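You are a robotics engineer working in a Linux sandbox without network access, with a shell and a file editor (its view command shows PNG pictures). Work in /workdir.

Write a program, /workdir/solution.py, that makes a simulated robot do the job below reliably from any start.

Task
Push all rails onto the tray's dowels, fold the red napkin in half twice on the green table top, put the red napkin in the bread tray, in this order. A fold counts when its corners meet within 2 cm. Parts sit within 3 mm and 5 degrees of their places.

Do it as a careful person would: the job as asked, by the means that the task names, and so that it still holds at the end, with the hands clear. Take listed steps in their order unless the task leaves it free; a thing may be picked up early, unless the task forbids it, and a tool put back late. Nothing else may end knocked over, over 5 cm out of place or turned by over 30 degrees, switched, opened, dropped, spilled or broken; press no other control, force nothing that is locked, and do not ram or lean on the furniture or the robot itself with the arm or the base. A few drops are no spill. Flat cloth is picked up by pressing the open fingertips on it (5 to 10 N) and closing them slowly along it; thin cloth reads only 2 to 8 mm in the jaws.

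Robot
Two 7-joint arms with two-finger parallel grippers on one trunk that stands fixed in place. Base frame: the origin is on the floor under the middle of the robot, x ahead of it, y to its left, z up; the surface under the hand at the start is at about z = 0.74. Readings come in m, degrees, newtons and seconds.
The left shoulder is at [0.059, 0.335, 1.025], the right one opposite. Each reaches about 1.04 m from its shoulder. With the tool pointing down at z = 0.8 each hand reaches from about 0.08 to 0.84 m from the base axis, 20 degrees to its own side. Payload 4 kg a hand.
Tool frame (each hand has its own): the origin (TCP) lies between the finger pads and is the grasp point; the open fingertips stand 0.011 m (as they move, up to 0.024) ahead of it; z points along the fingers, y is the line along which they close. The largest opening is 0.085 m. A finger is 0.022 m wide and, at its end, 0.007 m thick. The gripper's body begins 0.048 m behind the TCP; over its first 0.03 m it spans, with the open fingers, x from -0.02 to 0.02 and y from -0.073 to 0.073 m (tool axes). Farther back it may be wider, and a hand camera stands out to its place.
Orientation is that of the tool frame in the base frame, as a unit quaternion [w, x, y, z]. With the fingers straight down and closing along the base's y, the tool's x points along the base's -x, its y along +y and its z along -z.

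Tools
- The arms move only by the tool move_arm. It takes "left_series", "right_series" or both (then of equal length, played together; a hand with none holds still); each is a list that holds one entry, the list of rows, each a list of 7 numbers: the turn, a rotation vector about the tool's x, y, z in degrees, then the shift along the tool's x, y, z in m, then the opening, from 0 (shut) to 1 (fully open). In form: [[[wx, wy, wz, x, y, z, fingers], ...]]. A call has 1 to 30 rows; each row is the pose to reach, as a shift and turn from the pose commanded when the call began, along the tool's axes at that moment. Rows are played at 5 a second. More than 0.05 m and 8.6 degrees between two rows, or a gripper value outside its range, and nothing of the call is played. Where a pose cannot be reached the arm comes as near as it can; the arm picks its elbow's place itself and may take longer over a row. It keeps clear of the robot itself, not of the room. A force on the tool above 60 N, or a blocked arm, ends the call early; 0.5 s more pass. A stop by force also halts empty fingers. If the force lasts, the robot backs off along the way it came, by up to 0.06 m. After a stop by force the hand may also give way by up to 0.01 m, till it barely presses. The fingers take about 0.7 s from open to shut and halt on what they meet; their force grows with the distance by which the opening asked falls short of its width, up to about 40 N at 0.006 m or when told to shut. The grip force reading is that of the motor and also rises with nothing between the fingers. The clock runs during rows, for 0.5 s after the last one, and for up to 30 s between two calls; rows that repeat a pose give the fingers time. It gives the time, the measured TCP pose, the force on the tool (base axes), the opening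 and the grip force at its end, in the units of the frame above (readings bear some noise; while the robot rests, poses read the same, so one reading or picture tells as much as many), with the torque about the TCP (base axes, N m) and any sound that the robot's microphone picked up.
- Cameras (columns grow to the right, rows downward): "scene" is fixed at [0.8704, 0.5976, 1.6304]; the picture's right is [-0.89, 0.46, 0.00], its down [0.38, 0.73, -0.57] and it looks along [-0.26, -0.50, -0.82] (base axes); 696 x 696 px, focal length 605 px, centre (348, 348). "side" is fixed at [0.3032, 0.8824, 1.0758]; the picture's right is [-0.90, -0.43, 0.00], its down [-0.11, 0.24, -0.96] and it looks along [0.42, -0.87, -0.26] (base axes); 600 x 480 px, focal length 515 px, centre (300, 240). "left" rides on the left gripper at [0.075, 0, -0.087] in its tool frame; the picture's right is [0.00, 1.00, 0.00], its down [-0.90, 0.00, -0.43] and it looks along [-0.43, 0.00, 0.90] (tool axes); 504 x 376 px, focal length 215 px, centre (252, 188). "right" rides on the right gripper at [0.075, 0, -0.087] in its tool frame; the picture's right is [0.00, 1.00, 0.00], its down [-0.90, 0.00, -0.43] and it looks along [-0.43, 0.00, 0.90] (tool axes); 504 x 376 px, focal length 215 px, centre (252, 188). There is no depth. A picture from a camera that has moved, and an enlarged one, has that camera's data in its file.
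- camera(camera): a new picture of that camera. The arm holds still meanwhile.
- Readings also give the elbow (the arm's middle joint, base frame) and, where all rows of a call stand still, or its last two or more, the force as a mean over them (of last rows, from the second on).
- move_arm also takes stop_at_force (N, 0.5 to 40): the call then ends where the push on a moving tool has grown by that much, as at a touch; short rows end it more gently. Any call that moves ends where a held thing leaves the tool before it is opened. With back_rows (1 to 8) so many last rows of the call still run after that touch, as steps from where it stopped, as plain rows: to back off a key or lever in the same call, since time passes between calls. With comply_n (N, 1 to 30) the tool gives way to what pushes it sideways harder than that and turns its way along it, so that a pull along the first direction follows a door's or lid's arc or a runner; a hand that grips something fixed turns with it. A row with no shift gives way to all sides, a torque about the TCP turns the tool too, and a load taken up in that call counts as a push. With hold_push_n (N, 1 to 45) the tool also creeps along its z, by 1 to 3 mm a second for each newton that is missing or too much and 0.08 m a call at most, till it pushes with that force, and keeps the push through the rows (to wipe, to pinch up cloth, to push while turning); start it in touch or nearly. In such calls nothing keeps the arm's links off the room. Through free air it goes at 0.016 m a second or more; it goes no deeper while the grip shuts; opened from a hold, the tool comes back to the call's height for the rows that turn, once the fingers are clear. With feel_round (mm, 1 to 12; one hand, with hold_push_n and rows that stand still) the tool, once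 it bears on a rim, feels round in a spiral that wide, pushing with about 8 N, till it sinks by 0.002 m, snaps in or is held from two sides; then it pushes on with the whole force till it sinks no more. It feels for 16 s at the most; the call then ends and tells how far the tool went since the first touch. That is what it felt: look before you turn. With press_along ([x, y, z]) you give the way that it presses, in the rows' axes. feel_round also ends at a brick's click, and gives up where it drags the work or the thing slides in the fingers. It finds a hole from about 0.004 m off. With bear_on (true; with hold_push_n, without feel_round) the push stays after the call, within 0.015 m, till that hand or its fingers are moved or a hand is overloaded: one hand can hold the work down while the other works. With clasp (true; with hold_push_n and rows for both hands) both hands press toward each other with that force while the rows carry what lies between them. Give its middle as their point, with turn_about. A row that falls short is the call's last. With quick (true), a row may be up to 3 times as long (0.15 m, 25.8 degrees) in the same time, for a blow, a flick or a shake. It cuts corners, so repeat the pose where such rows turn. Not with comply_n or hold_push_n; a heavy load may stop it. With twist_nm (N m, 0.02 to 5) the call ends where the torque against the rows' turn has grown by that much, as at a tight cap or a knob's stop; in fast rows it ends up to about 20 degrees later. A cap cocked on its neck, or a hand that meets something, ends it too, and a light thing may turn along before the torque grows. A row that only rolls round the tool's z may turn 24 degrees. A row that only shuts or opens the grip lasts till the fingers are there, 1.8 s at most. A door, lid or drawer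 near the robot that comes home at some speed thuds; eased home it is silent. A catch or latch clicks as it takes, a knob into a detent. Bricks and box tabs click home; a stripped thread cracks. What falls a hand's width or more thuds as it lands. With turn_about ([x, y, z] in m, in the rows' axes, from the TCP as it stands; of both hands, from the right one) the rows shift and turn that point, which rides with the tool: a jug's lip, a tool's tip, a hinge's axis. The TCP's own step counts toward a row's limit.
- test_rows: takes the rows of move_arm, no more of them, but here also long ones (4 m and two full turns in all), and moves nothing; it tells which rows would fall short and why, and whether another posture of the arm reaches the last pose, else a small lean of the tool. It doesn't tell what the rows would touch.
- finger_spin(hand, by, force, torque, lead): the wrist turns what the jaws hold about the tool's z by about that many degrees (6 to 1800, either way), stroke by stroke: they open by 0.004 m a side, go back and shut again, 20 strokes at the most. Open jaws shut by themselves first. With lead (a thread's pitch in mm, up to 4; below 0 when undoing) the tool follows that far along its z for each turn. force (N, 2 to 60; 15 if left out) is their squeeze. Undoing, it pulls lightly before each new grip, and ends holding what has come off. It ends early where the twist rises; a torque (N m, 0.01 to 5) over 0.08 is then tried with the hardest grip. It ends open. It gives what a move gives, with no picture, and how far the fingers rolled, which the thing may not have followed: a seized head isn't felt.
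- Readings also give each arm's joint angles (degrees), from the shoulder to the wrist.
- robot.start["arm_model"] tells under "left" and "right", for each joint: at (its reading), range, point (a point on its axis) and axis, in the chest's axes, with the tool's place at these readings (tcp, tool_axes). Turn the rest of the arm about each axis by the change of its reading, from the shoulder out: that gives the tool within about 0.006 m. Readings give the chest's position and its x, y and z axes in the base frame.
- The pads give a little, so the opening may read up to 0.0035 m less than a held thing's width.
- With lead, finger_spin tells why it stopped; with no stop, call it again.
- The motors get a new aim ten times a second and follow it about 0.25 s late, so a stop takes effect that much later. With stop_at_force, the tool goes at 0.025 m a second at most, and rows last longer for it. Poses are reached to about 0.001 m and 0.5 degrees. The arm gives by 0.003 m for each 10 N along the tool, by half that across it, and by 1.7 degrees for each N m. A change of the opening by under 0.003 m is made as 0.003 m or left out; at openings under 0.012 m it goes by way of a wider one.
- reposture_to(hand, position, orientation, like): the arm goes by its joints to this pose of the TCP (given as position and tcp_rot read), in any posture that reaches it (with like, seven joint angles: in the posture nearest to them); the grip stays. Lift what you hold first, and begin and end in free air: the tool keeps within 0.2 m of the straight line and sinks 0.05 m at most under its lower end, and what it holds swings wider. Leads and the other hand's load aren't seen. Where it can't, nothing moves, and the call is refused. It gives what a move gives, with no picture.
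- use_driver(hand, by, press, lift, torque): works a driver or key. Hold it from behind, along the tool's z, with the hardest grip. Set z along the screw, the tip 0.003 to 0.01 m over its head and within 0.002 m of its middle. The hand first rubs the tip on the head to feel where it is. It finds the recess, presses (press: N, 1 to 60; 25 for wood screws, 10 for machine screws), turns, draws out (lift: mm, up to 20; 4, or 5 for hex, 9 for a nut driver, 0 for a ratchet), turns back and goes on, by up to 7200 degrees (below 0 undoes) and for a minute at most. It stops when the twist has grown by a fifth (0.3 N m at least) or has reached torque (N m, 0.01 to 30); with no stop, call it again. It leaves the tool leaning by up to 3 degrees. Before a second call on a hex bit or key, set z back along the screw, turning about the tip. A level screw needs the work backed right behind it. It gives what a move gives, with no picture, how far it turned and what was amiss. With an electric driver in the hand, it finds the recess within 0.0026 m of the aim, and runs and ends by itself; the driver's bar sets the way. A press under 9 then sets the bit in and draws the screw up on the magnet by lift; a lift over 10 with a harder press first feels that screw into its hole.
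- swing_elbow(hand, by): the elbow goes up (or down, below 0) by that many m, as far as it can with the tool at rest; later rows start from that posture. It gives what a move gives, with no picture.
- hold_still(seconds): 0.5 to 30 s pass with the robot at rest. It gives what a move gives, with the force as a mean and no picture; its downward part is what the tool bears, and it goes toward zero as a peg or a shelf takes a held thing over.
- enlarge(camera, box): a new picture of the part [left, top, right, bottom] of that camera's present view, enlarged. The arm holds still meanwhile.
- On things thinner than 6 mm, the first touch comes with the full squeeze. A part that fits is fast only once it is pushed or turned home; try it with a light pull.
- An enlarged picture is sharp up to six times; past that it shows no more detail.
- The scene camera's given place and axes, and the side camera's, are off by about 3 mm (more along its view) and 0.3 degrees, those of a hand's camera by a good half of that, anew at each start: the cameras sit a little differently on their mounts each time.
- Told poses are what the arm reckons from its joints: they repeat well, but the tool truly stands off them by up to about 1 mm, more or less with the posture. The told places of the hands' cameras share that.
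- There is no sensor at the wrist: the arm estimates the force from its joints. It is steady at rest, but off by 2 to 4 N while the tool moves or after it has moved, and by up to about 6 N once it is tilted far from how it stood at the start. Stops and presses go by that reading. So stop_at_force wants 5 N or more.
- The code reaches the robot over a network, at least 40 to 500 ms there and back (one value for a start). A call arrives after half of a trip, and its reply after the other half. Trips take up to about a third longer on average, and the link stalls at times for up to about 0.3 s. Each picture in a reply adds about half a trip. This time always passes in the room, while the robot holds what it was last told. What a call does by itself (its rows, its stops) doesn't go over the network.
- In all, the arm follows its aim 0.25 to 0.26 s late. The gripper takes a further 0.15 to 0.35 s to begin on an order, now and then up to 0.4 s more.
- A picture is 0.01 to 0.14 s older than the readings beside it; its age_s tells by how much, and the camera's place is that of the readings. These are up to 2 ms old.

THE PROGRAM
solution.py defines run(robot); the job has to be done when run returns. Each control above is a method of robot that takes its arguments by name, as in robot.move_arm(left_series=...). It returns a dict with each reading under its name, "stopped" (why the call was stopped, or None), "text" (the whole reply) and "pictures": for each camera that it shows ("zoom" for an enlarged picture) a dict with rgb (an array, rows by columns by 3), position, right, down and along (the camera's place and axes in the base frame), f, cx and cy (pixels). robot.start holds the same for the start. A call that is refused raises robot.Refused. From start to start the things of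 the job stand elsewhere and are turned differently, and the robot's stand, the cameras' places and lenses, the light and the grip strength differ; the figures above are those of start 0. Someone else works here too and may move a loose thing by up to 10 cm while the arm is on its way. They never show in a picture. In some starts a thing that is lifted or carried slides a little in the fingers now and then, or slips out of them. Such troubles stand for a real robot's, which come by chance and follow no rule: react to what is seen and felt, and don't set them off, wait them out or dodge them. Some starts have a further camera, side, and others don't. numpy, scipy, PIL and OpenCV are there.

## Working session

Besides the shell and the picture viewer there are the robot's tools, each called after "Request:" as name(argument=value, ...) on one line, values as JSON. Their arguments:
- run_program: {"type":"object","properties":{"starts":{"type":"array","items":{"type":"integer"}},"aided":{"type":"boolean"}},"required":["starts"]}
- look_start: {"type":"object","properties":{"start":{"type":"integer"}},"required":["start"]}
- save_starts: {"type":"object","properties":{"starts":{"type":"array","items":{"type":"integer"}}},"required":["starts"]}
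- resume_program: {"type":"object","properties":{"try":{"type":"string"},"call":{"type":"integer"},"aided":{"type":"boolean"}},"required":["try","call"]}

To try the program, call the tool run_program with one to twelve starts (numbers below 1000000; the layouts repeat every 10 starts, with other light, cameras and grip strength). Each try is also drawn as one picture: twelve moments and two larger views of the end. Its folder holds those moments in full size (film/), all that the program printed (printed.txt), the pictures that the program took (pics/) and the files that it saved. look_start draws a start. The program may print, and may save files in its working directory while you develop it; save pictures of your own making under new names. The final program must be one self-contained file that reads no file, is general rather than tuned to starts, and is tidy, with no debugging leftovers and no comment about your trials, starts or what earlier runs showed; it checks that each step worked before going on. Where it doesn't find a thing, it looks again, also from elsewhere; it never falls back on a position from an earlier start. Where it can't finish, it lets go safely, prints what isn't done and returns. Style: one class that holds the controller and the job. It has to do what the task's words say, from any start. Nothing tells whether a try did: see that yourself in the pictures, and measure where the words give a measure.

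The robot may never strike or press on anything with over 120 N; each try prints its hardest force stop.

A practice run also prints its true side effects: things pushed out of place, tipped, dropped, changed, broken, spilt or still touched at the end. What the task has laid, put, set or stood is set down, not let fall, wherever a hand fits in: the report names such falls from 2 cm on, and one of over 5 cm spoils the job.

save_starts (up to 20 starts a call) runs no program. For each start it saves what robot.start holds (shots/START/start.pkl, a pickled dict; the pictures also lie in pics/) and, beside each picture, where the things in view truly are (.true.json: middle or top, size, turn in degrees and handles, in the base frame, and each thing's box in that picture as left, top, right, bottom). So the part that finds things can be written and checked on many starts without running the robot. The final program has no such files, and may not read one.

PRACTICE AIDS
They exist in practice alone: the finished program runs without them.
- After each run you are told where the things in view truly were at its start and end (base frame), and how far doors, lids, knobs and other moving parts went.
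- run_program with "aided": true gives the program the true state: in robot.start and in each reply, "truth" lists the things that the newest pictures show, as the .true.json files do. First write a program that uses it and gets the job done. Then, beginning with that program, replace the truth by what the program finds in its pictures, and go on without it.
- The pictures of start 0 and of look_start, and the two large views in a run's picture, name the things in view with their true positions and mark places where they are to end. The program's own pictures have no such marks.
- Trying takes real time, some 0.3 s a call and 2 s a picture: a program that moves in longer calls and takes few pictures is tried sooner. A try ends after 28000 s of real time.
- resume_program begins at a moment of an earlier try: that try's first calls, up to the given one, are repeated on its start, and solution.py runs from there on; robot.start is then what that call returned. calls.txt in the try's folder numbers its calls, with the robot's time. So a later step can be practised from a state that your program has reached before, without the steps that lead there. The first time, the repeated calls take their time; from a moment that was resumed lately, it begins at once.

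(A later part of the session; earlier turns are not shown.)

```bash
cd /workdir && cat src/c_vision.py
```

```text
    # ------------------------------------------------------------------ vision

    def look(self, camera, box=None):
        """A new picture, or an enlarged part of one, with its materials told apart."""
        if box is None:
            picture = self.robot.camera(camera=camera)["pictures"][camera]
        else:
            picture = self.robot.enlarge(camera=camera, box=box)["pictures"]["zoom"]
        view = self.classify(camera, picture)
        view["gripper"] = np.zeros(view["light"].shape, bool)
        if camera in HANDS:
            axes = ("right", "down", "along")
            told = Pose(view["position"], np.stack([view[axis] for axis in axes], 1))
            there = self.pose(camera)
            eye = compose(there, self.mount.setdefault(camera, compose(inverse(there), told)))
            view.update(zip(axes, eye.R.T), position=eye.p)
            finger = self.gap(camera) / 2 + 0.009
            for middle, size in (((0, finger, -0.02), (0.026, 0.022, 0.065)),
                                 ((0, finger + 0.025, -0.053), (0.04, 0.065, 0.045)),
                                 ((0, 0.0, -0.067), (0.044, 0.08, 0.04))):
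                for mirror in ([1, 1, 1], [1, -1, 1]):
                    part = compose(there, Pose(np.multiply(middle, mirror), np.eye(3)))
                    view["gripper"] |= silhouette(view, part, size)
        return view

    def calibrate(self, hand):
        """Correct the place of a hand's camera by where it sees the wide open fingers' pads.

        Their dark inner faces are set off by a light strip along the camera's side.
        """
        view, there = self.look(hand, [118, 150, 386, 350]), self.pose(hand)
        (x, y, z), spread = np.eye(3) * 0.001, np.linspace(-1, 1, 8)[:, None]
        face, side = 43 * y, (14 * spread - 9.5) * z
        edges = [(face + 11.5 * x + side, 0.5 * y, -0.5 * x), (face - 11.5 * x + side, -x, x),
                 (face + 11.5 * x + (3 + 2 * spread) * y - 27 * z, 0.5 * z, -0.5 * z),
                 (face + 11.5 * z + 6 * spread * x, z, -z)]
        pairs = [np.vstack([(edge[0] + edge[i]) * [1, mirror, 1] for edge in edges for mirror in (1, -1)])
                 for i in (1, 2)]
        shift = np.zeros(3)
        for step in (0.001, 0.0002):
            shifts = shift + step * (np.indices((17, 17, 17)).reshape(3, -1).T - 8)
            light, dark = (sample(view["light"], project(view, there.p + (points + shifts[:, None])
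                                                         @ there.R.T)) for points in pairs)
            scores = np.tanh((light - dark) / 0.4).mean(1)
            shift = shifts[np.argmax(scores)]
        if scores.max() > 0.5:
            self.mount[hand].p[:] -= shift
            self.calibrated.add(hand)

    def classify(self, camera, picture):
        """Masks of table, rails, tray and napkin, by their colours relative to the table's."""
        view = dict(picture, camera=camera, rgb=np.asarray(picture["rgb"], np.float32))
        for key in ("position", "right", "down", "along"):
            view[key] = np.asarray(picture[key], float)
        logs = np.log(cv2.GaussianBlur(view["rgb"], (0, 0), 1.0) + 4)
        colour = np.dstack([logs[..., 0] - logs[..., 1], logs[..., 1] - logs[..., 2], logs.mean(2)])
        greenish = (colour[..., 0] < -0.02) & (colour[..., 1] - colour[..., 0] > 0.22)
        greenish = morph(greenish & (colour[..., 2] > np.log(25)), cv2.MORPH_OPEN, 3)
        if greenish.mean() > 0.04:
            self.table_colour[camera] = np.median(colour[greenish], axis=0)
        red, yellow, light = np.moveaxis(
            colour - self.table_colour.get(camera, np.array([-0.17, 0.19, 4.3])), 2, 0)
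        view["light"] = light
        view["green"] = (red < 0.12) & (yellow - red > -0.17) & (light > -1.3)
        view["redness"] = red - 1.2 * yellow
        scale = view["f"] / max(view["position"][2] - self.table_z, 0.1)
        view["napkin"] = morph(morph(view["redness"] > 0.78, cv2.MORPH_OPEN, 1),
                               cv2.MORPH_CLOSE, np.clip(0.005 * scale, 2, 14))
        wood = (red > 0.25) & ~view["napkin"]
        view["tray"] = wood & (yellow - 0.9 * red + 0.1 * light > -0.25) & (yellow > 0.05)
        view["rail"] = wood & ~view["tray"] & (yellow > -0.2) & (red - 0.5 * light > 0.42)
        view["backdrop"] = view["green"] | view["tray"]
        view["coloured"] = view["backdrop"] | view["napkin"]
        return view

    def mapped(self, views, name, height):
        """For each cell of the map, how many views show that material at that height."""
        points = self.grid + (self.table_z + height) * UP
        return sum((sample(view[name], project(view, points)) > 0.5).astype(np.int32)
                   for view in views)

    def map_table(self, views):
        """Widen the known table top by what these views show of it."""
        green = morph(self.mapped(views, "green", 0.0) > 0, cv2.MORPH_OPEN, 8)
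        known = largest(morph(green | self.table, cv2.MORPH_CLOSE, 15)) & (green | self.table)
        if known.any():
            hull = cv2.convexHull(cv2.findNonZero(known.astype(np.uint8)))
            self.table = cv2.fillConvexPoly(np.zeros(MAP_SHAPE, np.uint8), hull, 1) > 0

    def inside_table(self, points):
        """How far points lie inside the table's edge."""
        depth = cv2.distanceTransform(self.table.astype(np.uint8), cv2.DIST_L2, 5) * CELL
        return sample(depth, cells(points).reshape(1, -1, 2)).reshape(np.shape(points)[:-1])

    def find_rectangles(self, evidence, sizes, least, limit):
        """Rectangles (name, pose) that cover the positive cells of a map and end where they do."""
        found = []
        rows, columns = np.nonzero(evidence > 0)
        if len(rows) < 50:
            return found
        centre = np.array([columns.max() + columns.min(), rows.max() + rows.min()]) / 2
        half = int(np.hypot(np.ptp(rows), np.ptp(columns)) / 2) + 20
        offsets = np.arange(-half, half + 1)
        candidates = []
        for heading in np.arange(-90.0, 90.0, 2.0):
            along, across = level(heading)[1::-1], level(heading + 90)[1::-1]
            matrix = np.c_[along, across, centre - half * (along + across)]
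            turned = cv2.warpAffine(evidence.astype(np.float32), matrix, (len(offsets),) * 2,
                                    flags=cv2.INTER_LINEAR | cv2.WARP_INVERSE_MAP)
            for name, (length, width) in sizes.items():
                n, m = int(length / CELL) // 2, max(int(width / CELL) // 2 - 1, 1)
                ends, sides = cv2.blur(turned, (9, 2 * m + 1)), cv2.blur(turned, (2 * n - 1, 3))
                score = (cv2.blur(turned, (2 * n - 1, 2 * m + 1))
                         - 0.25 * np.maximum(np.roll(ends, n + 6, 1), np.roll(ends, -n - 6, 1))
                         - 0.05 * (np.roll(sides, m + 4, 0) + np.roll(sides, -m - 4, 0)))
                peaks = (score > least) & (score >= cv2.dilate(score, np.ones((9, 31))))
                for row, column in zip(*np.nonzero(peaks)):
                    place = MAP_ORIGIN + CELL * (matrix @ [column, row, 1])[::-1]
                    candidates.append((score[row, column], name,
                                       Pose(np.r_[place, self.table_z], turn(UP, heading))))
        taken = np.zeros(MAP_SHAPE, bool)
        for _, name, pose in sorted(candidates, key=lambda c: -c[0])[:400]:
            area = footprint(pose, *sizes[name])
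            if len(found) < limit and taken[area].mean() < 0.25:
                found.append((name, pose))
                taken |= footprint(pose, sizes[name][0], sizes[name][1] + 0.008)
        return found

    @staticmethod
    def outline(view, pose, box):
        """Points (body frame) on a box's outline in a view, their edges' directions and sides."""
        eye, half = pose.R.T @ (view["position"] - pose.p) - box.middle, box.size / 2
        points, directions, sides = [], [], []
        for axis, a, b in ((0, 1, 2), (1, 0, 2), (2, 0, 1)):
            places = np.linspace(-1, 1, max(int(box.size[axis] / 0.004), 7))
            for i, j in ((-1, -1), (-1, 1), (1, -1), (1, 1)):
                if (i * eye[a] > half[a]) != (j * eye[b] > half[b]):
                    edge = np.zeros((len(places), 3))
                    edge[:, axis] = places * max(half[axis] - 0.003, half[axis] / 2)
                    edge[:, a], edge[:, b] = i * half[a], j * half[b]
                    points.append(edge + box.middle)
                    directions.append(np.tile(np.eye(3)[axis], (len(places), 1)))
                    sides.append(np.full(len(places), min(2 * axis + (i > 0), 4)))
        return np.vstack(points), np.vstack(directions), np.concatenate(sides)

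    def edge_offsets(self, view, pose, box, radius):
        """Where a view shows a box's outline: points, pixel normals, offsets, edge numbers."""
        points, directions, numbers = self.outline(view, pose, box)
        world = pose.p + points @ pose.R.T
        uv = project(view, world)
        tangent = project(view, world + 0.001 * directions @ pose.R.T) - uv
        tangent /= np.maximum(np.linalg.norm(tangent, axis=1, keepdims=True), 1e-9)
        normal = tangent[:, ::-1] * [1, -1]
        middle = project(view, pose.p + pose.R @ box.middle)
        normal *= np.sign(np.sum(normal * (uv - middle), 1, keepdims=True))
        scale = view["f"] / max(np.median((world - view["position"]) @ view["along"]), 0.05)
        reach = int(max(radius * scale, 2) * 2) + 9
        steps = np.arange(-reach, reach + 1) / 2
        lines = uv[:, None] + normal[:, None] * steps[:, None]

        def profile(image):
            return sum(sample(image, lines + tangent[:, None] * k) for k in (-1, 0, 1)) / 3

        index = np.arange(9, len(steps) - 9)
        inner, outer = (cv2.blur(profile(view[name]), (5, 1)) for name in (box.inside, box.outside))
        score = inner[:, index - 5] + outer[:, index + 5]
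        score += 0.2 * (inner[:, index - 2] + outer[:, index + 2])
        best = np.argmax(score - 0.1 * np.abs(steps[index]) / steps[-1], axis=1)
        each = np.arange(len(uv))
        rgb = profile(view["rgb"])[each[:, None], index[best][:, None] + np.arange(-8, 9)]
        first, last = rgb[:, 1:4].mean(1), rgb[:, -4:-1].mean(1)
        contrast = np.maximum(np.sum((first - last) ** 2, 1), 1.0)
        share = np.einsum("nkc,nc->nk", rgb[:, 3:-3] - last[:, None], first - last)
        share = np.clip(share / contrast[:, None], 0, 1)
        offsets = steps[index[best]] - 2.75 + 0.5 * share.sum(1)
        good = score[each, best] > 1.75
        return points[good], normal[good], offsets[good], numbers[good]

    def fit_body(self, views, pose, boxes, freedom, radius, marks=()):
        """Fit a body of boxes to its outline. `freedom`: how far it may shift (m) and turn (degrees).

        `marks` are (view, point in the body's frame, pixel place). Gives the pose and, for the
        sides -y, +y, -x and +x, how much edge the best view confirms, in the first box's edges.
        """
        freedom = np.asarray(freedom, float) + 1e-7
        moved, support = np.zeros(6), np.zeros(4)
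        nudges = np.eye(6) * np.r_[[1e-4] * 3, [1e-2] * 3]

        def stepped(change):
            return compose(pose, Pose(change[:3], turn(change[3:], 1)))

        for search in (radius, radius / 2, min(radius / 3, 0.003), 0.0015):
            parts = [(view, *map(np.concatenate, zip(*(self.edge_offsets(view, pose, box, search)
                                                       for box in boxes)))) for view in views]
            for view, point, uv in marks:
                miss = uv - project(view, pose.p + pose.R @ point)
                parts.append((view, np.tile(point, (16, 1)), np.tile(np.eye(2), (8, 1)),
                              np.tile(miss, 8), np.full(16, 4)))
            slopes, offsets = [], np.concatenate([part[3] for part in parts])
            if len(offsets) < 8:
                return pose, np.zeros(4)
            for view, points, normals, _, _ in parts:
                before = project(view, pose.p + points @ pose.R.T)
                slopes.append(np.stack([
                    np.sum((project(view, q.p + points @ q.R.T) - before) * normals, 1)
                    for q in map(stepped, nudges)], 1) / nudges.sum(0))
            slopes, change = np.vstack(slopes), np.zeros(6)
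            for spread in (20.0, 5.0, 2.0, 1.0, 0.6, 0.6):
                weights = 1 / (1 + ((offsets - slopes @ change) / spread) ** 2) ** 2
                weighted = slopes.T * weights
                change = np.linalg.solve(weighted @ slopes + np.diag(freedom ** -2),
                                         weighted @ offsets - moved / freedom ** 2)
            fits = np.abs(offsets - slopes @ change) < 1.2
            pose, moved, support = stepped(change), moved + change, np.zeros(4)
            totals = np.maximum(boxes[0].size[[0, 0, 1, 1]] // 0.004, 7)
            for part, kept in zip(parts, np.split(fits, np.cumsum([len(p[3]) for p in parts]))):
                support = np.maximum(support, np.bincount(part[4][kept], minlength=5)[:4] / totals)
        return pose, support

    def find_hole(self, view, pose, place, search):
        """The pixel place of a rail's hole near `place` along its top, or None."""
        pitch = 0.00025
        along, across = np.meshgrid(place + np.arange(-search - 0.008, search + 0.008, pitch),
                                    np.arange(-0.0065, 0.0066, pitch), indexing="ij")
        points = pose.p + np.stack([along, across, np.full_like(along, 0.015)], -1) @ pose.R.T
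        uv = project(view, points)
        seen = sample(np.ones(view["light"].shape), uv) > 0.99
        if seen.mean() < 0.3:
            return None
        grey = sample(view["rgb"][..., 0], uv)
        usual = np.percentile(grey[seen], 60)
        dark = np.clip((0.85 - grey / usual) / 0.3, 0, 1) * seen
        score = (cv2.filter2D(dark, -1, disc(15) / disc(15).sum())
                 - cv2.blur(dark, (41, 81)))[:, dark.shape[1] // 2]
        score[:28] = score[-28:] = 0
        row = int(np.argmax(score))
        weights = dark * (np.hypot(along - along[row, 0], across) < 0.0062)
        if score[row] < 0.35 or not seen[row - 22:row + 23].all():
            return None
        return project(view, np.tensordot(weights, points, 2) / weights.sum())
```

```bash
cd /workdir && cat src/d_rails.py
```

```text
    # ------------------------------------------------------------------ the tray

    def lookout(self, hand, y=None):
        """The ways to a place, by default at its own side, from where a hand looks down."""
        y = 0.36 * SIDE[hand] if y is None else y
        return [self.rise(hand, 0.13), Way(np.array([0.62, y, self.table_z + 0.25]), tool(0, 25), 1.0)]

    def survey(self, aside=0.0):
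        """Pictures of the table from both hands and from the scene camera."""
        self.travel({"left": self.lookout("left", 0.36 + aside),
                     "right": self.lookout("right", -0.12 + aside)}, settle=1)
        for hand in set(HANDS) - self.calibrated:
            self.calibrate(hand)
        views = [self.look(camera) for camera in (*HANDS, "scene")]
        self.map_table(views)
        return views

    @staticmethod
    def tray_boxes(slots):
        """The tray's base and the rails in these slots."""
        boxes = [Box(TRAY_SIZE, "tray", "green")]
        for kind, x, y in (SLOTS[slot] for slot in slots):
            size = RAIL_SIZE[kind][[1, 0, 2]] if kind == "short" else RAIL_SIZE[kind]
            boxes.append(Box(size, "rail", "backdrop", np.array([x, y, (TRAY_SIZE[2] + size[2]) / 2])))
        return boxes

    def find_tray(self, views):
        """Find the tray anywhere in these views."""
        wood = self.mapped(views, "tray", TRAY_TOP) > 0
        wood = largest(morph(wood & self.table, cv2.MORPH_OPEN, 6))
        evidence = np.where(self.mapped(views, "green", TRAY_TOP) > 0, -1.0, wood)
        for _, pose in self.find_rectangles(evidence, {"tray": TRAY_SIZE[:2]}, 0.45, 1):
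            if self.tray is not None and pose.R[:, 0] @ self.tray.R[:, 0] < 0:
                pose = Pose(pose.p, turn(UP, 180) @ pose.R)
            pose = Pose(pose.p + (TRAY_TOP - TRAY_SIZE[2] / 2) * UP, pose.R)
            pose, support = self.fit_body(views, pose, self.tray_boxes(SLOTS),
                                          [0.05, 0.05, 0, 0, 0, 10], 0.02)
            if min(support[:2].max(), support[2:].max()) > 0.15 or self.seated:
                self.tray = pose
                return
        raise Setback("the tray is not in view")

    def track_tray(self, views, radius=0.012):
        """Refine the tray's pose from close views; True if two of its edges confirm it."""
        boxes = self.tray_boxes(self.seated if self.carried else SLOTS)
        pose, support = self.fit_body(views, self.tray, boxes, [0.01, 0.01, 0, 0, 0, 3], radius)
        confirmed = min(support[:2].max(), support[2:].max()) > 0.1 and support.sum() > 0.45
        if confirmed:
            self.tray = pose
        return confirmed

    def view_tray(self):
        """A picture from above the tray, which is looked for again if it is not there."""
        for attempt in range(3):
            above = np.r_[self.tray.p[:2] - [0.125, 0], self.table_z + 0.26]
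            self.travel({"right": [self.rise("right", 0.12),
                                   Way(above, tool(0, 25), None if self.carried else 1.0)]}, settle=1)
            view = self.look("right")
            if self.track_tray([view], 0.02):
                return view
            self.find_tray([view, self.look("scene")][:2 if attempt else 1])
        raise Setback("the tray cannot be made out")

    def measure_tray(self):
        """Find the tray; its known size checks the table's height, its dowels its far end."""
        for aside in (0.0, -0.2, 0.2, 0.0):
            try:
                self.find_tray(self.survey(aside))
                view = self.view_tray()
                break
            except Setback as setback:
                print("Looking again:", setback)
        else:
            raise Setback("the tray was not found")
        self.map_table([view])
        self.travel({"right": [Way(np.r_[self.tray.p[:2] - [0.04, 0], self.table_z + 0.19])]}, settle=1)
        view = self.look("right")
        pose, support = self.fit_body([view], self.tray, self.tray_boxes(()),
                                      [0.02, 0.02, 0.02, 0, 0, 3], 0.015)
        if support[:2].min() > 0.3 and abs(pose.p[2] - self.tray.p[2]) > 0.004:
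            self.tray, self.table_z = pose, pose.p[2] - TRAY_TOP + TRAY_SIZE[2] / 2
        self.track_tray([view], 0.005)
        grey = cv2.GaussianBlur(view["light"], (0, 0), 0.7)
        relief = np.sqrt(np.abs(cv2.blur((grey - cv2.medianBlur(grey, 5)) ** 2, (9, 9))))
        _, x, _ = SLOTS["divider"]
        dowels = np.array([[[end * x, side * RAIL_HOLE["short"], 0.02] for side in (-1, 1)]
                           for end in (1, -1)])
        ahead, behind = sample(relief, project(view, self.tray.p + dowels @ self.tray.R.T)).sum(1)
        if behind > 2 * ahead:
            self.tray = Pose(self.tray.p, turn(UP, 180) @ self.tray.R)

    def slot_pose(self, slot, tray=None):
        """Where a slot's rail sits; its x is the heading from which the hand brings it."""
        tray = self.tray if tray is None else tray
        kind, x, y = SLOTS[slot]
        pose = compose(tray, Pose(np.array([x, y, TRAY_SIZE[2] / 2 + 0.015]),
                                  turn(UP, 90 if kind == "short" else 0)))
        if pose.R[:, 0] @ level(-90 if kind == "short" else 0) < 0:
            pose = Pose(pose.p, turn(UP, 180) @ pose.R)
        return pose

    def slot_in_reach(self, slot, tray=None):
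        grasp = self.rail_grasp(SLOTS[slot][0], self.slot_pose(slot, tray))
        return self.spare_reach("right", grasp.p + 0.04 * UP, grasp.R)

    def handle(self):
        """The dowel (tray frame) by which the tray is slid: a near one, away from the napkin."""
        end = -np.sign(self.tray.R[0, 0])
        return np.array([end * SLOTS["far"][1], end * RAIL_HOLE["short"], 0.0])

    def slide_tray(self, by):
        """Lift the tray's near end by a dowel, clear of the table's edge, and slide it."""
        hand, R = "right", tool(heading_of(self.tray.R[:, 0] * np.sign(self.tray.R[0, 0])))
        height = self.table_z + TRAY_TOP + TIP + 0.003

        def dowel():
            return np.r_[(self.tray.p + self.tray.R @ self.handle())[:2], height]

        self.travel({hand: [self.rise(hand, 0.11), Way(dowel() + 0.05 * UP, R, 0.36)]})
        self.track_tray([self.look(hand)], 0.006)
        if self.move(hand, dowel(), step=0.015, stop_at_force=10):
            self.shift(hand, 0.05 * UP)
            raise Setback("the fingers met something beside the dowel")
        self.move(hand, opening=0.0)
        held = 0.004 < self.gap(hand) < 0.011
        if held:
            there = self.aim[hand].p
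            self.play({hand: [Way(there + 0.006 * UP), Way(there + by + 0.006 * UP),
                              Way(there + by)]}, step=0.016, rows=2)
            self.tray = Pose(self.tray.p + by, self.tray.R)
        self.move(hand, opening=0.36)
        self.shift(hand, 0.06 * UP)
        if not held:
            raise Setback("the dowel was missed")

    def draw_tray_near(self, slot):
        """Slide the tray toward the robot until a slot is in reach."""
        for _ in range(4):
            if self.slot_in_reach(slot) > 0:
                return
            if self.tray_home is None:
                self.tray_home = self.tray
            way = unit(self.tray.R @ (self.handle() * [1.85, 1, 0]))
            for distance in np.arange(0.01, 0.3, 0.004):
                tray = Pose(self.tray.p + distance * way, self.tray.R)
                if self.slot_in_reach(slot, tray) > 0.013 or self.inside_table(tray.p) < 0.07:
                    break
            self.slide_tray(distance * way)
            self.view_tray()
        raise Setback("the tray's far dowels stay out of reach")

    def put_tray_back(self):
        for _ in range(4):
            if self.tray_home is None or np.linalg.norm(self.tray.p - self.tray_home.p) < 0.02:
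                self.tray_home = None
                return
            self.slide_tray((self.tray_home.p - self.tray.p
                             + (self.tray_home.R - self.tray.R) @ self.handle()) * [1, 1, 0])
            self.view_tray()
        raise Setback("the tray does not go back to its place")

    # ------------------------------------------------------------------ the rails

    def on_tray(self, point):
        return (np.abs(self.tray.R.T @ (point - self.tray.p))[:2] < TRAY_SIZE[:2] / 2 + 0.02).all()

    def find_rails(self, views, near=None):
        """The loose rails; with `near`, in a view from above that place, also those that lie flat."""
        base = TRAY_TOP if near is not None and self.on_tray(near) else 0.0
        for view in views:
            view["loose"] = view["rail"] & ~view["gripper"]
            for slot in self.seated:
                view["loose"] &= ~silhouette(view, self.slot_pose(slot), RAIL_SIZE[SLOTS[slot][0]] + 0.005)
        green, rail, tray, napkin = (self.mapped(views, name, base + 0.027) > 0
                                     for name in ("green", "loose", "tray", "napkin"))
        rail &= morph(self.table | footprint(self.tray, *TRAY_SIZE[:2]), cv2.MORPH_DILATE, 4)
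        sizes = {(kind, True): size[:2] for kind, size in RAIL_SIZE.items()}
        if near is not None:
            rail &= np.linalg.norm(self.grid[..., :2] - near[:2], axis=-1) < 0.25
            sizes.update({(kind, False): size[::2] for kind, size in RAIL_SIZE.items()})
        evidence = np.select([green, rail, tray | napkin], [-1.0, 1.0, -0.5], 0.0)
        return [Rail(kind, Pose(pose.p + (base + (0.015 if standing else 0.008)) * UP, pose.R), standing)
                for (kind, standing), pose
                in self.find_rectangles(evidence, sizes, 0.55 if base else 0.8, 12)
                if self.inside_table(pose.p) > 0.02 or self.on_tray(pose.p)]

    @staticmethod
    def rail_grasp(kind, pose, ahead=None):
        """The hand's pose on a rail: leaning along it, with the hole ahead in the camera's view."""
        if ahead is None:
            ahead = 0.012 if kind == "long" else 0.0
        return Pose(pose.p + pose.R @ [ahead, 0, 0.016], pose.R @ tool(0, RAIL_LEAN))

    def facing(self, hand, rail):
        """The hand's spare reach at a rail, and the rail's pose, turned end for end if that helps."""
        options = []
        for half_turns in (0, 1):
            pose = Pose(rail.pose.p, turn(UP, 180 * half_turns) @ rail.pose.R)
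            grasp = self.rail_grasp(rail.kind, pose)
            if abs(heading_of(pose.R[:, 0])) < 110:
                options.append((self.spare_reach(hand, grasp.p + 0.07 * UP, grasp.R), pose))
        return max(options, key=lambda option: option[0])

    def grip_rail(self, hand, grasp, pose, step):
        """Go down to a grasp, or till the fingertips touch, and grip the rail that is at `pose`."""
        touched = self.move(hand, grasp.p, step=step, settle=1, stop_at_force=8)
        self.move(hand, self.pose(hand).p + 0.002 * UP if touched else None, opening=0.0)
        if not 0.012 < self.gap(hand) < 0.036:
            raise Setback("the jaws did not close on the rail")
        there = self.pose(hand)
        along = unit(np.cross(UP, there.R[:, 1]))
        middle = there.p + along * (along @ (pose.p - there.p))
        pose = Pose(np.r_[middle[:2], pose.p[2]], turn(UP, heading_of(along)))
        self.carried = hand, compose(inverse(there), pose), pose
        return self.carried[1]

    def pick_rail(self, hand, rail):
        """Grip a rail. Gives its pose in the tool's frame, or None if it does not stand there."""
        pose, other = self.facing(hand, rail)[1], HANDS[hand == "left"]
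        grasp = self.rail_grasp(rail.kind, pose)
        self.travel({hand: [self.rise(hand, 0.11), Way(grasp.p + 0.075 * UP, grasp.R, 0.5)],
                     other: self.lookout(other)}, settle=1)
        for _ in range(3):
            view = self.look(hand)
            found, support = self.fit_body([view], pose, [Box(RAIL_SIZE[rail.kind], "rail", "coloured")],
                                           [0.02, 0.01, 0, 0, 0, 4], 0.012)
            hole = self.find_hole(view, found, RAIL_HOLE[rail.kind], 0.008)
            if support[:2].max() < 0.3 or support[:2].min() < 0.1 or hole is None:
                return None
            moved, pose = np.linalg.norm(found.p - pose.p), found
            grasp = self.rail_grasp(rail.kind, pose)
            if moved < 0.006:
                break
            self.travel({hand: [Way(grasp.p + 0.075 * UP, grasp.R)]}, settle=1)
        self.move(hand, grasp.p + 0.032 * UP, grasp.R, 0.34, step=0.02)
        held = self.grip_rail(hand, grasp, pose, 0.005)
        if self.gap(hand) > 0.019:
            raise Setback("the jaws closed on more than the rail")
        return held

    def rescue_rail(self, hand, rail, place):
        """Take up a rail that lies flat or on top of something, and stand it at a free place."""
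        other, pose = HANDS[hand == "left"], self.facing(hand, rail)[1]
        self.travel({hand: [self.rise(hand, 0.13)], other: self.lookout(other)})
        for _ in range(3):
            R = pose.R @ tool(0, RAIL_LEAN)
            self.travel({hand: [Way(pose.p + 0.17 * UP - 0.04 * pose.R[:, 0], R, 1.0)]}, settle=1)
            view = self.look(hand)
            rails = self.find_rails([view], pose.p)
            if not rails:
                raise Setback("the rail is not where it was seen")
            found = min(rails, key=lambda found: np.linalg.norm(found.pose.p - pose.p))
            moved, pose = np.linalg.norm(found.pose.p - pose.p), self.facing(hand, found)[1]
            if np.linalg.norm(pose.p - rail.pose.p) > 0.06:
                raise Setback("the rail has been moved")
            if moved < 0.012:
                break
        along, across = np.meshgrid(np.linspace(-0.015, 0.015, 7),
                                    np.r_[-0.03:-0.018:0.002, 0.02:0.032:0.002])
        beside = np.stack([along, across, np.zeros_like(along)], -1)
        seats = [(self.slot_pose(slot), RAIL_HOLE[SLOTS[slot][0]]) for slot in SLOTS]
        dowels = np.array([seat.p + side * hole * seat.R[:, 0]
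                           for seat, hole in seats for side in (-1, 1)])
        dowels, hole = (dowels - pose.p) @ pose.R[:, :2], RAIL_HOLE[found.kind]
        caught = np.hypot(np.abs(dowels[:, 0]) - hole, dowels[:, 1]) < 0.009

        def merit(ahead):
            """Room for the fingers, reach, and nearness to a dowel that the rail has caught."""
            grasp = self.rail_grasp(found.kind, pose, ahead)
            room = sample(view["coloured"], project(view, pose.p + (beside + [ahead, 0, 0]) @ pose.R.T))
            in_the_way = (np.abs(dowels[~caught] - [ahead, 0]) < [0.022, 0.04]).all(1).any()
            spare = self.spare_reach(hand, grasp.p + 0.06 * UP, grasp.R)
            return (room.mean() - 0.5 * in_the_way + 50 * min(spare, 0)
                    - np.abs(ahead - np.r_[dowels[caught, 0], 0.05][0]) * (3 if caught.any() else 1))

        ahead = max((side * step for side in (1, -1) for step in np.arange(0.035, hole + 0.005, 0.01)),
                    key=merit)
        grasp = self.rail_grasp(found.kind, Pose(np.r_[pose.p[:2], self.table_z + 0.004], pose.R), ahead)
        self.travel({hand: [Way(grasp.p + 0.1 * UP, grasp.R, 0.55)]})
        self.grip_rail(hand, grasp, pose, 0.005)
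        flat, there = self.gap(hand) > 0.023, self.pose(hand)
        pose = self.carried[2]
        pose.p[2] = max(there.p[2] - 0.027, self.table_z) + (0.008 if flat else 0.015)
        held = compose(inverse(there), pose)
        self.carried = hand, held, pose
        if caught.any():
            self.draw_off_dowel(hand)
        if flat:
            hand, held = other, self.hand_over(hand, held, found.kind, ahead, place)
        self.lay_rail(hand, held, place, 0.03)

    def draw_off_dowel(self, hand):
        """Lift the held rail off a dowel; it is let down again if the tray comes along."""
        def edges():
            return self.fit_body([self.look(hand)], self.tray, self.tray_boxes(self.seated),
                                 [0.002, 0.002, 0, 0, 0, 0.5], 0.003)[1].sum()

        before, (p, R) = edges(), self.aim[hand]
        self.play({hand: [Way(p + height * UP, turn(UP, swing) @ R) for height, swing
                          in ((0.006, 2), (0.014, -2), (0.022, 2), (0.035, 0))]}, rows=4)
        if edges() < 0.4 * before:
            self.move(hand, p, step=0.005, stop_at_force=10)
            self.carried = None
            raise Setback("the rail sticks on a dowel")

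    def hand_over(self, giver, held, kind, ahead, place):
        """Pass a rail that was gripped lying flat to the other hand, which holds it upright."""
        taker = HANDS[giver == "left"]
        middle = np.array([0.66, np.clip(place.p[1], -0.05, 0.12), self.table_z + 0.13])
        given, taken = (Pose(middle, turn([1, 0, 0], -45 * SIDE[hand])) for hand in (giver, taker))
        offer = compose(given, inverse(held))
        grasp = self.rail_grasp(kind, taken, ahead - np.sign(ahead) * 0.125)
        self.travel({giver: [self.rise(giver, 0.13), Way(*offer)],
                     taker: [self.rise(taker, 0.13), Way(grasp.p + 0.08 * taken.R[:, 2], grasp.R, 0.6)]},
                    step=0.035)
        self.travel({taker: [Way(grasp.p)]}, step=0.02)
        self.move(taker, opening=0.0)
        if not 0.012 < self.gap(taker) < 0.02:
            self.move(taker, opening=0.6)
            self.shift(taker, 0.08 * taken.R[:, 2])
            self.travel({taker: self.lookout(taker)})
            raise Setback("the other hand did not get hold of the rail")
        self.move(giver, opening=0.65)
        self.carried = taker, compose(inverse(self.pose(taker)), taken), place
        self.shift(giver, 0.07 * given.R[:, 2], step=0.025)
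        self.travel({giver: self.lookout(giver)[1:]})
        return self.carried[1]

    def free_place(self, kind, views):
        """A free place for a rail that both hands reach."""
        things = sum(self.mapped(views, name, 0.0) for name in ("rail", "tray", "napkin")) > 0
        things = morph(things & (self.mapped(views, "green", 0.0) == 0), cv2.MORPH_OPEN, 1)
        room = cv2.distanceTransform((self.table & ~things).astype(np.uint8), cv2.DIST_L2, 5) * CELL
        middles = self.grid[::5, ::5][room[::5, ::5] > 0.02] + (self.table_z + 0.015) * UP
        middles = middles[middles[:, 1] > -0.15]
        best, half = (-0.012, None), RAIL_SIZE[kind][0] / 2
        for heading in np.arange(-40.0, 41.0, 5.0) if len(middles) else ():
            R = turn(UP, heading)
            grasp = self.rail_grasp(kind, Pose(middles, R))
            line = middles[:, None] + np.linspace(-half, half, 25)[:, None] * R[:, 0]
            spare = np.min([self.spare_reach(hand, grasp.p + 0.07 * UP, grasp.R) for hand in HANDS], 0)
            score = np.minimum(np.minimum(spare / 2, sample(room, cells(line)).min(1) - 0.025), 0.02)
            score -= 0.01 * np.abs(middles[:, 1] - 0.05) + 1e-5 * abs(heading)
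            if score.max() > best[0]:
                best = score.max(), Pose(middles[np.argmax(score)], R)
        if best[1] is None:
            raise Setback("there is no free place for a rail")
        return best[1]

    def lay_rail(self, hand, held, pose, doubt=0.012):
        """Carry the held rail to a pose on the table, set it down by touch and let go."""
        goal = compose(pose, inverse(held))
        self.travel({hand: [self.rise(hand, 0.075 + doubt), Way(goal.p + (0.042 + doubt) * UP, goal.R),
                            Way(goal.p + doubt * UP)]}, step=0.035)
        self.move(hand, goal.p - doubt * UP, step=0.004, stop_at_force=8)
        self.move(hand, opening=(self.gap(hand) + 0.011) / JAW)
        self.carried = None
        self.shift(hand, 0.05 * UP, step=0.025)

    def fetch_rail(self, kind, attempt):
        """Get a rail of this kind into the right hand, by way of the left one if need be."""
        views = self.survey((0.0, 0.0, 0.12, -0.12, -0.26)[attempt % 5])
        rails = [rail for rail in self.find_rails(views) if not self.on_tray(rail.pose.p)]
        wanted = sorted((rail for rail in rails if rail.kind == kind),
                        key=lambda rail: -self.facing("right", rail)[0])
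        if not wanted:
            raise Setback("no %s rail is in view" % kind)
        rail = wanted[attempt // 2 % len(wanted)]
        others = [other for other in rails if other is not rail
                  and np.linalg.norm(other.pose.p - rail.pose.p) < 0.1]
        if attempt % 4 == 3 and others:
            rail = min(others, key=lambda other: np.linalg.norm(other.pose.p - rail.pose.p))
        hand = "right" if self.facing("right", rail)[0] > 0 else max(
            HANDS, key=lambda hand: self.facing(hand, rail)[0])
        place = None if hand == "right" else self.free_place(rail.kind, views)
        held = self.pick_rail(hand, rail)
        if held is not None and hand == "right" and rail.kind == kind:
            return held
        place = place or self.free_place(rail.kind, views)
        if held is None:
            self.rescue_rail(hand, rail, place)
        else:
            self.lay_rail(hand, held, place)
        held = self.pick_rail("right", Rail(kind, place, True)) if rail.kind == kind else None
        if held is None:
            raise Setback("no %s rail stands at the free place" % kind)
        return held

    def rail_in_hand(self, kind, held, gripped=None):
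        """Measure the held rail's pose in the tool's frame, by its outline and its hole.

        `gripped` is the hole's place in the picture when the rail still stood on the table.
        """
        view = self.look("right", [126, 0, 378, 188])
        there, mark = self.pose("right"), np.array([RAIL_HOLE[kind], 0, 0.015])
        boxes, pose = [Box(RAIL_SIZE[kind], "rail", "coloured")], compose(there, held)
        pose, _ = self.fit_body([view], pose, boxes, [0.02, 0.003, 0, 0, 0, 1], 0.005)
        hole = self.find_hole(view, pose, mark[0], 0.025)
        if hole is None:
            raise Setback("the rail has slid far in the fingers")
        if gripped is not None and np.linalg.norm(hole - gripped) < 2.5:
            return held, hole, view
        slid = gripped is not None
        pose, support = self.fit_body([view], compose(there, held) if slid else pose, boxes,
                                      [0.02, 0.003, 0.01 * slid, 0, 5 * slid, 1], 0.005,
                                      [(view, mark, hole)])
        if support[:2].max() < 0.12:
            raise Setback("the held rail cannot be made out")
        return compose(inverse(there), pose), hole, view

    def push_rail(self, goal):
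        """From just over the dowels, push the held rail down to the hand's goal. True if home.

        A rail that bears on both dowels is felt round; one that has caught one of them is swung.
        """
        hand, down = "right", [*map(float, -goal.R[2])]

        def above():
            return self.pose(hand).p[2] - goal.p[2]

        self.shift(hand, -0.011 * UP, step=0.004, settle=1)
        if above() < DOWEL - 0.004:
            self.shift(hand, -(above() + 0.012) * UP, step=0.005, stop_at_force=7)
        for width in (1.0, 1.5, 2.0):
            there = self.pose(hand).p
            if above() > DOWEL - 0.004:
                self.move(hand, there, rows=3, hold_push_n=10, feel_round=3 * width, press_along=down)
            elif above() > 0.005:
                self.play({hand: [Way(there, turn(UP, 1.5 * width * side) @ goal.R)
                                  for side in (1, 0, -1, 0)]}, rows=6, hold_push_n=7, press_along=down)
        return above() < 0.005

    def seat_rail(self, slot, held):
        """Bring the held rail over its dowels, line it up by eye and push it home."""
        hand, kind = "right", SLOTS[slot][0]
        held, hole, _ = self.rail_in_hand(kind, held)
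        for attempt in range(4):
            seat = self.slot_pose(slot)
            inward = unit((self.tray.p - seat.p) * [1, 1, 0]) * (-1 if slot == "divider" else 1)
            goal = compose(seat, inverse(held))
            beside = goal.p + 0.03 * inward + 0.042 * UP
            if self.spare_reach(hand, beside, goal.R) < -0.015:
                raise Setback("the dowels are out of reach")
            ways = [Way(beside, goal.R)]
            if np.linalg.norm(beside - self.aim[hand].p) > 0.06:
                ways = [self.rise(hand, 0.115), Way(np.r_[beside[:2], self.table_z + 0.115], goal.R),
                        *ways]
            self.travel({hand: ways}, step=0.04, settle=1)
            held, hole, close = self.rail_in_hand(kind, held, hole)
            if not self.track_tray([self.look(hand), close]):
                self.view_tray()
                continue
            goal = compose(self.slot_pose(slot), inverse(held))
            self.move(hand, goal.p + 0.04 * UP, goal.R, step=0.02)
            self.trim(hand, Pose(goal.p + (DOWEL + (0.0045 if kind == "short" else 0.009)) * UP, goal.R))
            if kind == "long":
                self.shift(hand, -0.0045 * UP)
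            home = self.push_rail(goal)
            if home or self.pose(hand).p[2] < goal.p[2] + DOWEL - 0.006:
                self.move(hand, self.pose(hand).p, opening=0.34)
                self.carried = None
                self.shift(hand, 0.075 * UP, step=0.025, settle=1)
                self.aim[hand] = self.pose(hand)
                return
            self.shift(hand, 0.02 * UP, step=0.01)
        raise Setback("the rail does not go onto its dowels")

    def holes_at(self, view, slot):
        """Marks of the holes that a view from above, or its enlargement, shows in a slot's rail."""
        seat, hole, marks = self.slot_pose(slot), RAIL_HOLE[SLOTS[slot][0]], []
        top = seat.p + 0.015 * UP + np.linspace(-1, 1, 40)[:, None] * hole * seat.R[:, 0]
        if sample(view["coloured"], project(view, top[None, 4:-4])).mean() > 0.3:
            return marks
        for place, point in ((-hole, top[0]), (hole, top[-1])):
            close, uv = view, self.find_hole(view, seat, place, 0.005)
            if uv is None and not (marks and slot in self.seated):
                middle = np.clip(project(view, point), [63, 47], np.subtract(view["light"].shape[::-1], [63, 47]))
                close = self.look(view["camera"], [*map(int, np.r_[middle - [63, 47], middle + [63, 47]])])
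                uv = self.find_hole(close, seat, place, 0.005)
            if uv is not None:
                marks.append((close, self.tray.R.T @ (point - self.tray.p), uv))
        return marks

    def check_slots(self, view):
        """Note the slots in which a view from above shows a rail with both holes on the dowels."""
        holes = {slot: self.holes_at(view, slot) for slot in SLOTS}
        self.tray, _ = self.fit_body([view], self.tray, self.tray_boxes(self.seated),
                                     [0.003, 0.003, 0, 0, 0, 1], 0.004,
                                     [mark for slot in self.seated for mark in holes[slot]])
        distance = view["position"][2] - self.tray.p[2]
        self.seated = [slot for slot, marks in holes.items() if (slot in self.seated) + sum(
            np.linalg.norm(uv - project(close, self.tray.p + self.tray.R @ point))
            < 0.003 * close["f"] / distance for close, point, uv in marks) >= 2]

    def build_tray(self):
        """Push the five rails on; for those out of reach the tray is drawn nearer meanwhile."""
        self.measure_tray()
        shorts = sorted((slot for slot in SLOTS if SLOTS[slot][0] == "short"),
                        key=lambda slot: -self.slot_pose(slot).p[0])
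        failures = 0
        for _ in range(45):
            try:
                self.let_go()
                view = self.view_tray()
                self.check_slots(view)
                empty = [slot for slot in (*shorts, "right", "left") if slot not in self.seated]
                if not empty:
                    return self.put_tray_back()
                strays = [rail for rail in self.find_rails([view], self.tray.p)
                          if self.on_tray(rail.pose.p)]
                if strays:
                    rail = strays[failures % len(strays)]
                    self.rescue_rail("right", rail, self.free_place(rail.kind, self.survey()))
                    continue
                if empty[0] not in shorts[:2]:
                    self.put_tray_back()
                self.draw_tray_near(empty[0])
                self.seat_rail(empty[0], self.fetch_rail(SLOTS[empty[0]][0], failures))
                failures = 0
            except Setback as setback:
                print("Once more:", setback)
                failures += SLIPPED not in str(setback)
        raise Setback("not all rails are on their dowels")

    def let_go(self):
        """Put a rail that is still held back where it was taken, and open the hands."""
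        if self.carried is not None and self.gap(self.carried[0]) > 0.008:
            self.aim = {hand: self.pose(hand) for hand in HANDS}
            self.lay_rail(*self.carried, 0.02)
        self.carried = None
        for hand in HANDS:
            if self.opening[hand] < 0.1:
                self.move(hand, opening=0.4)
```

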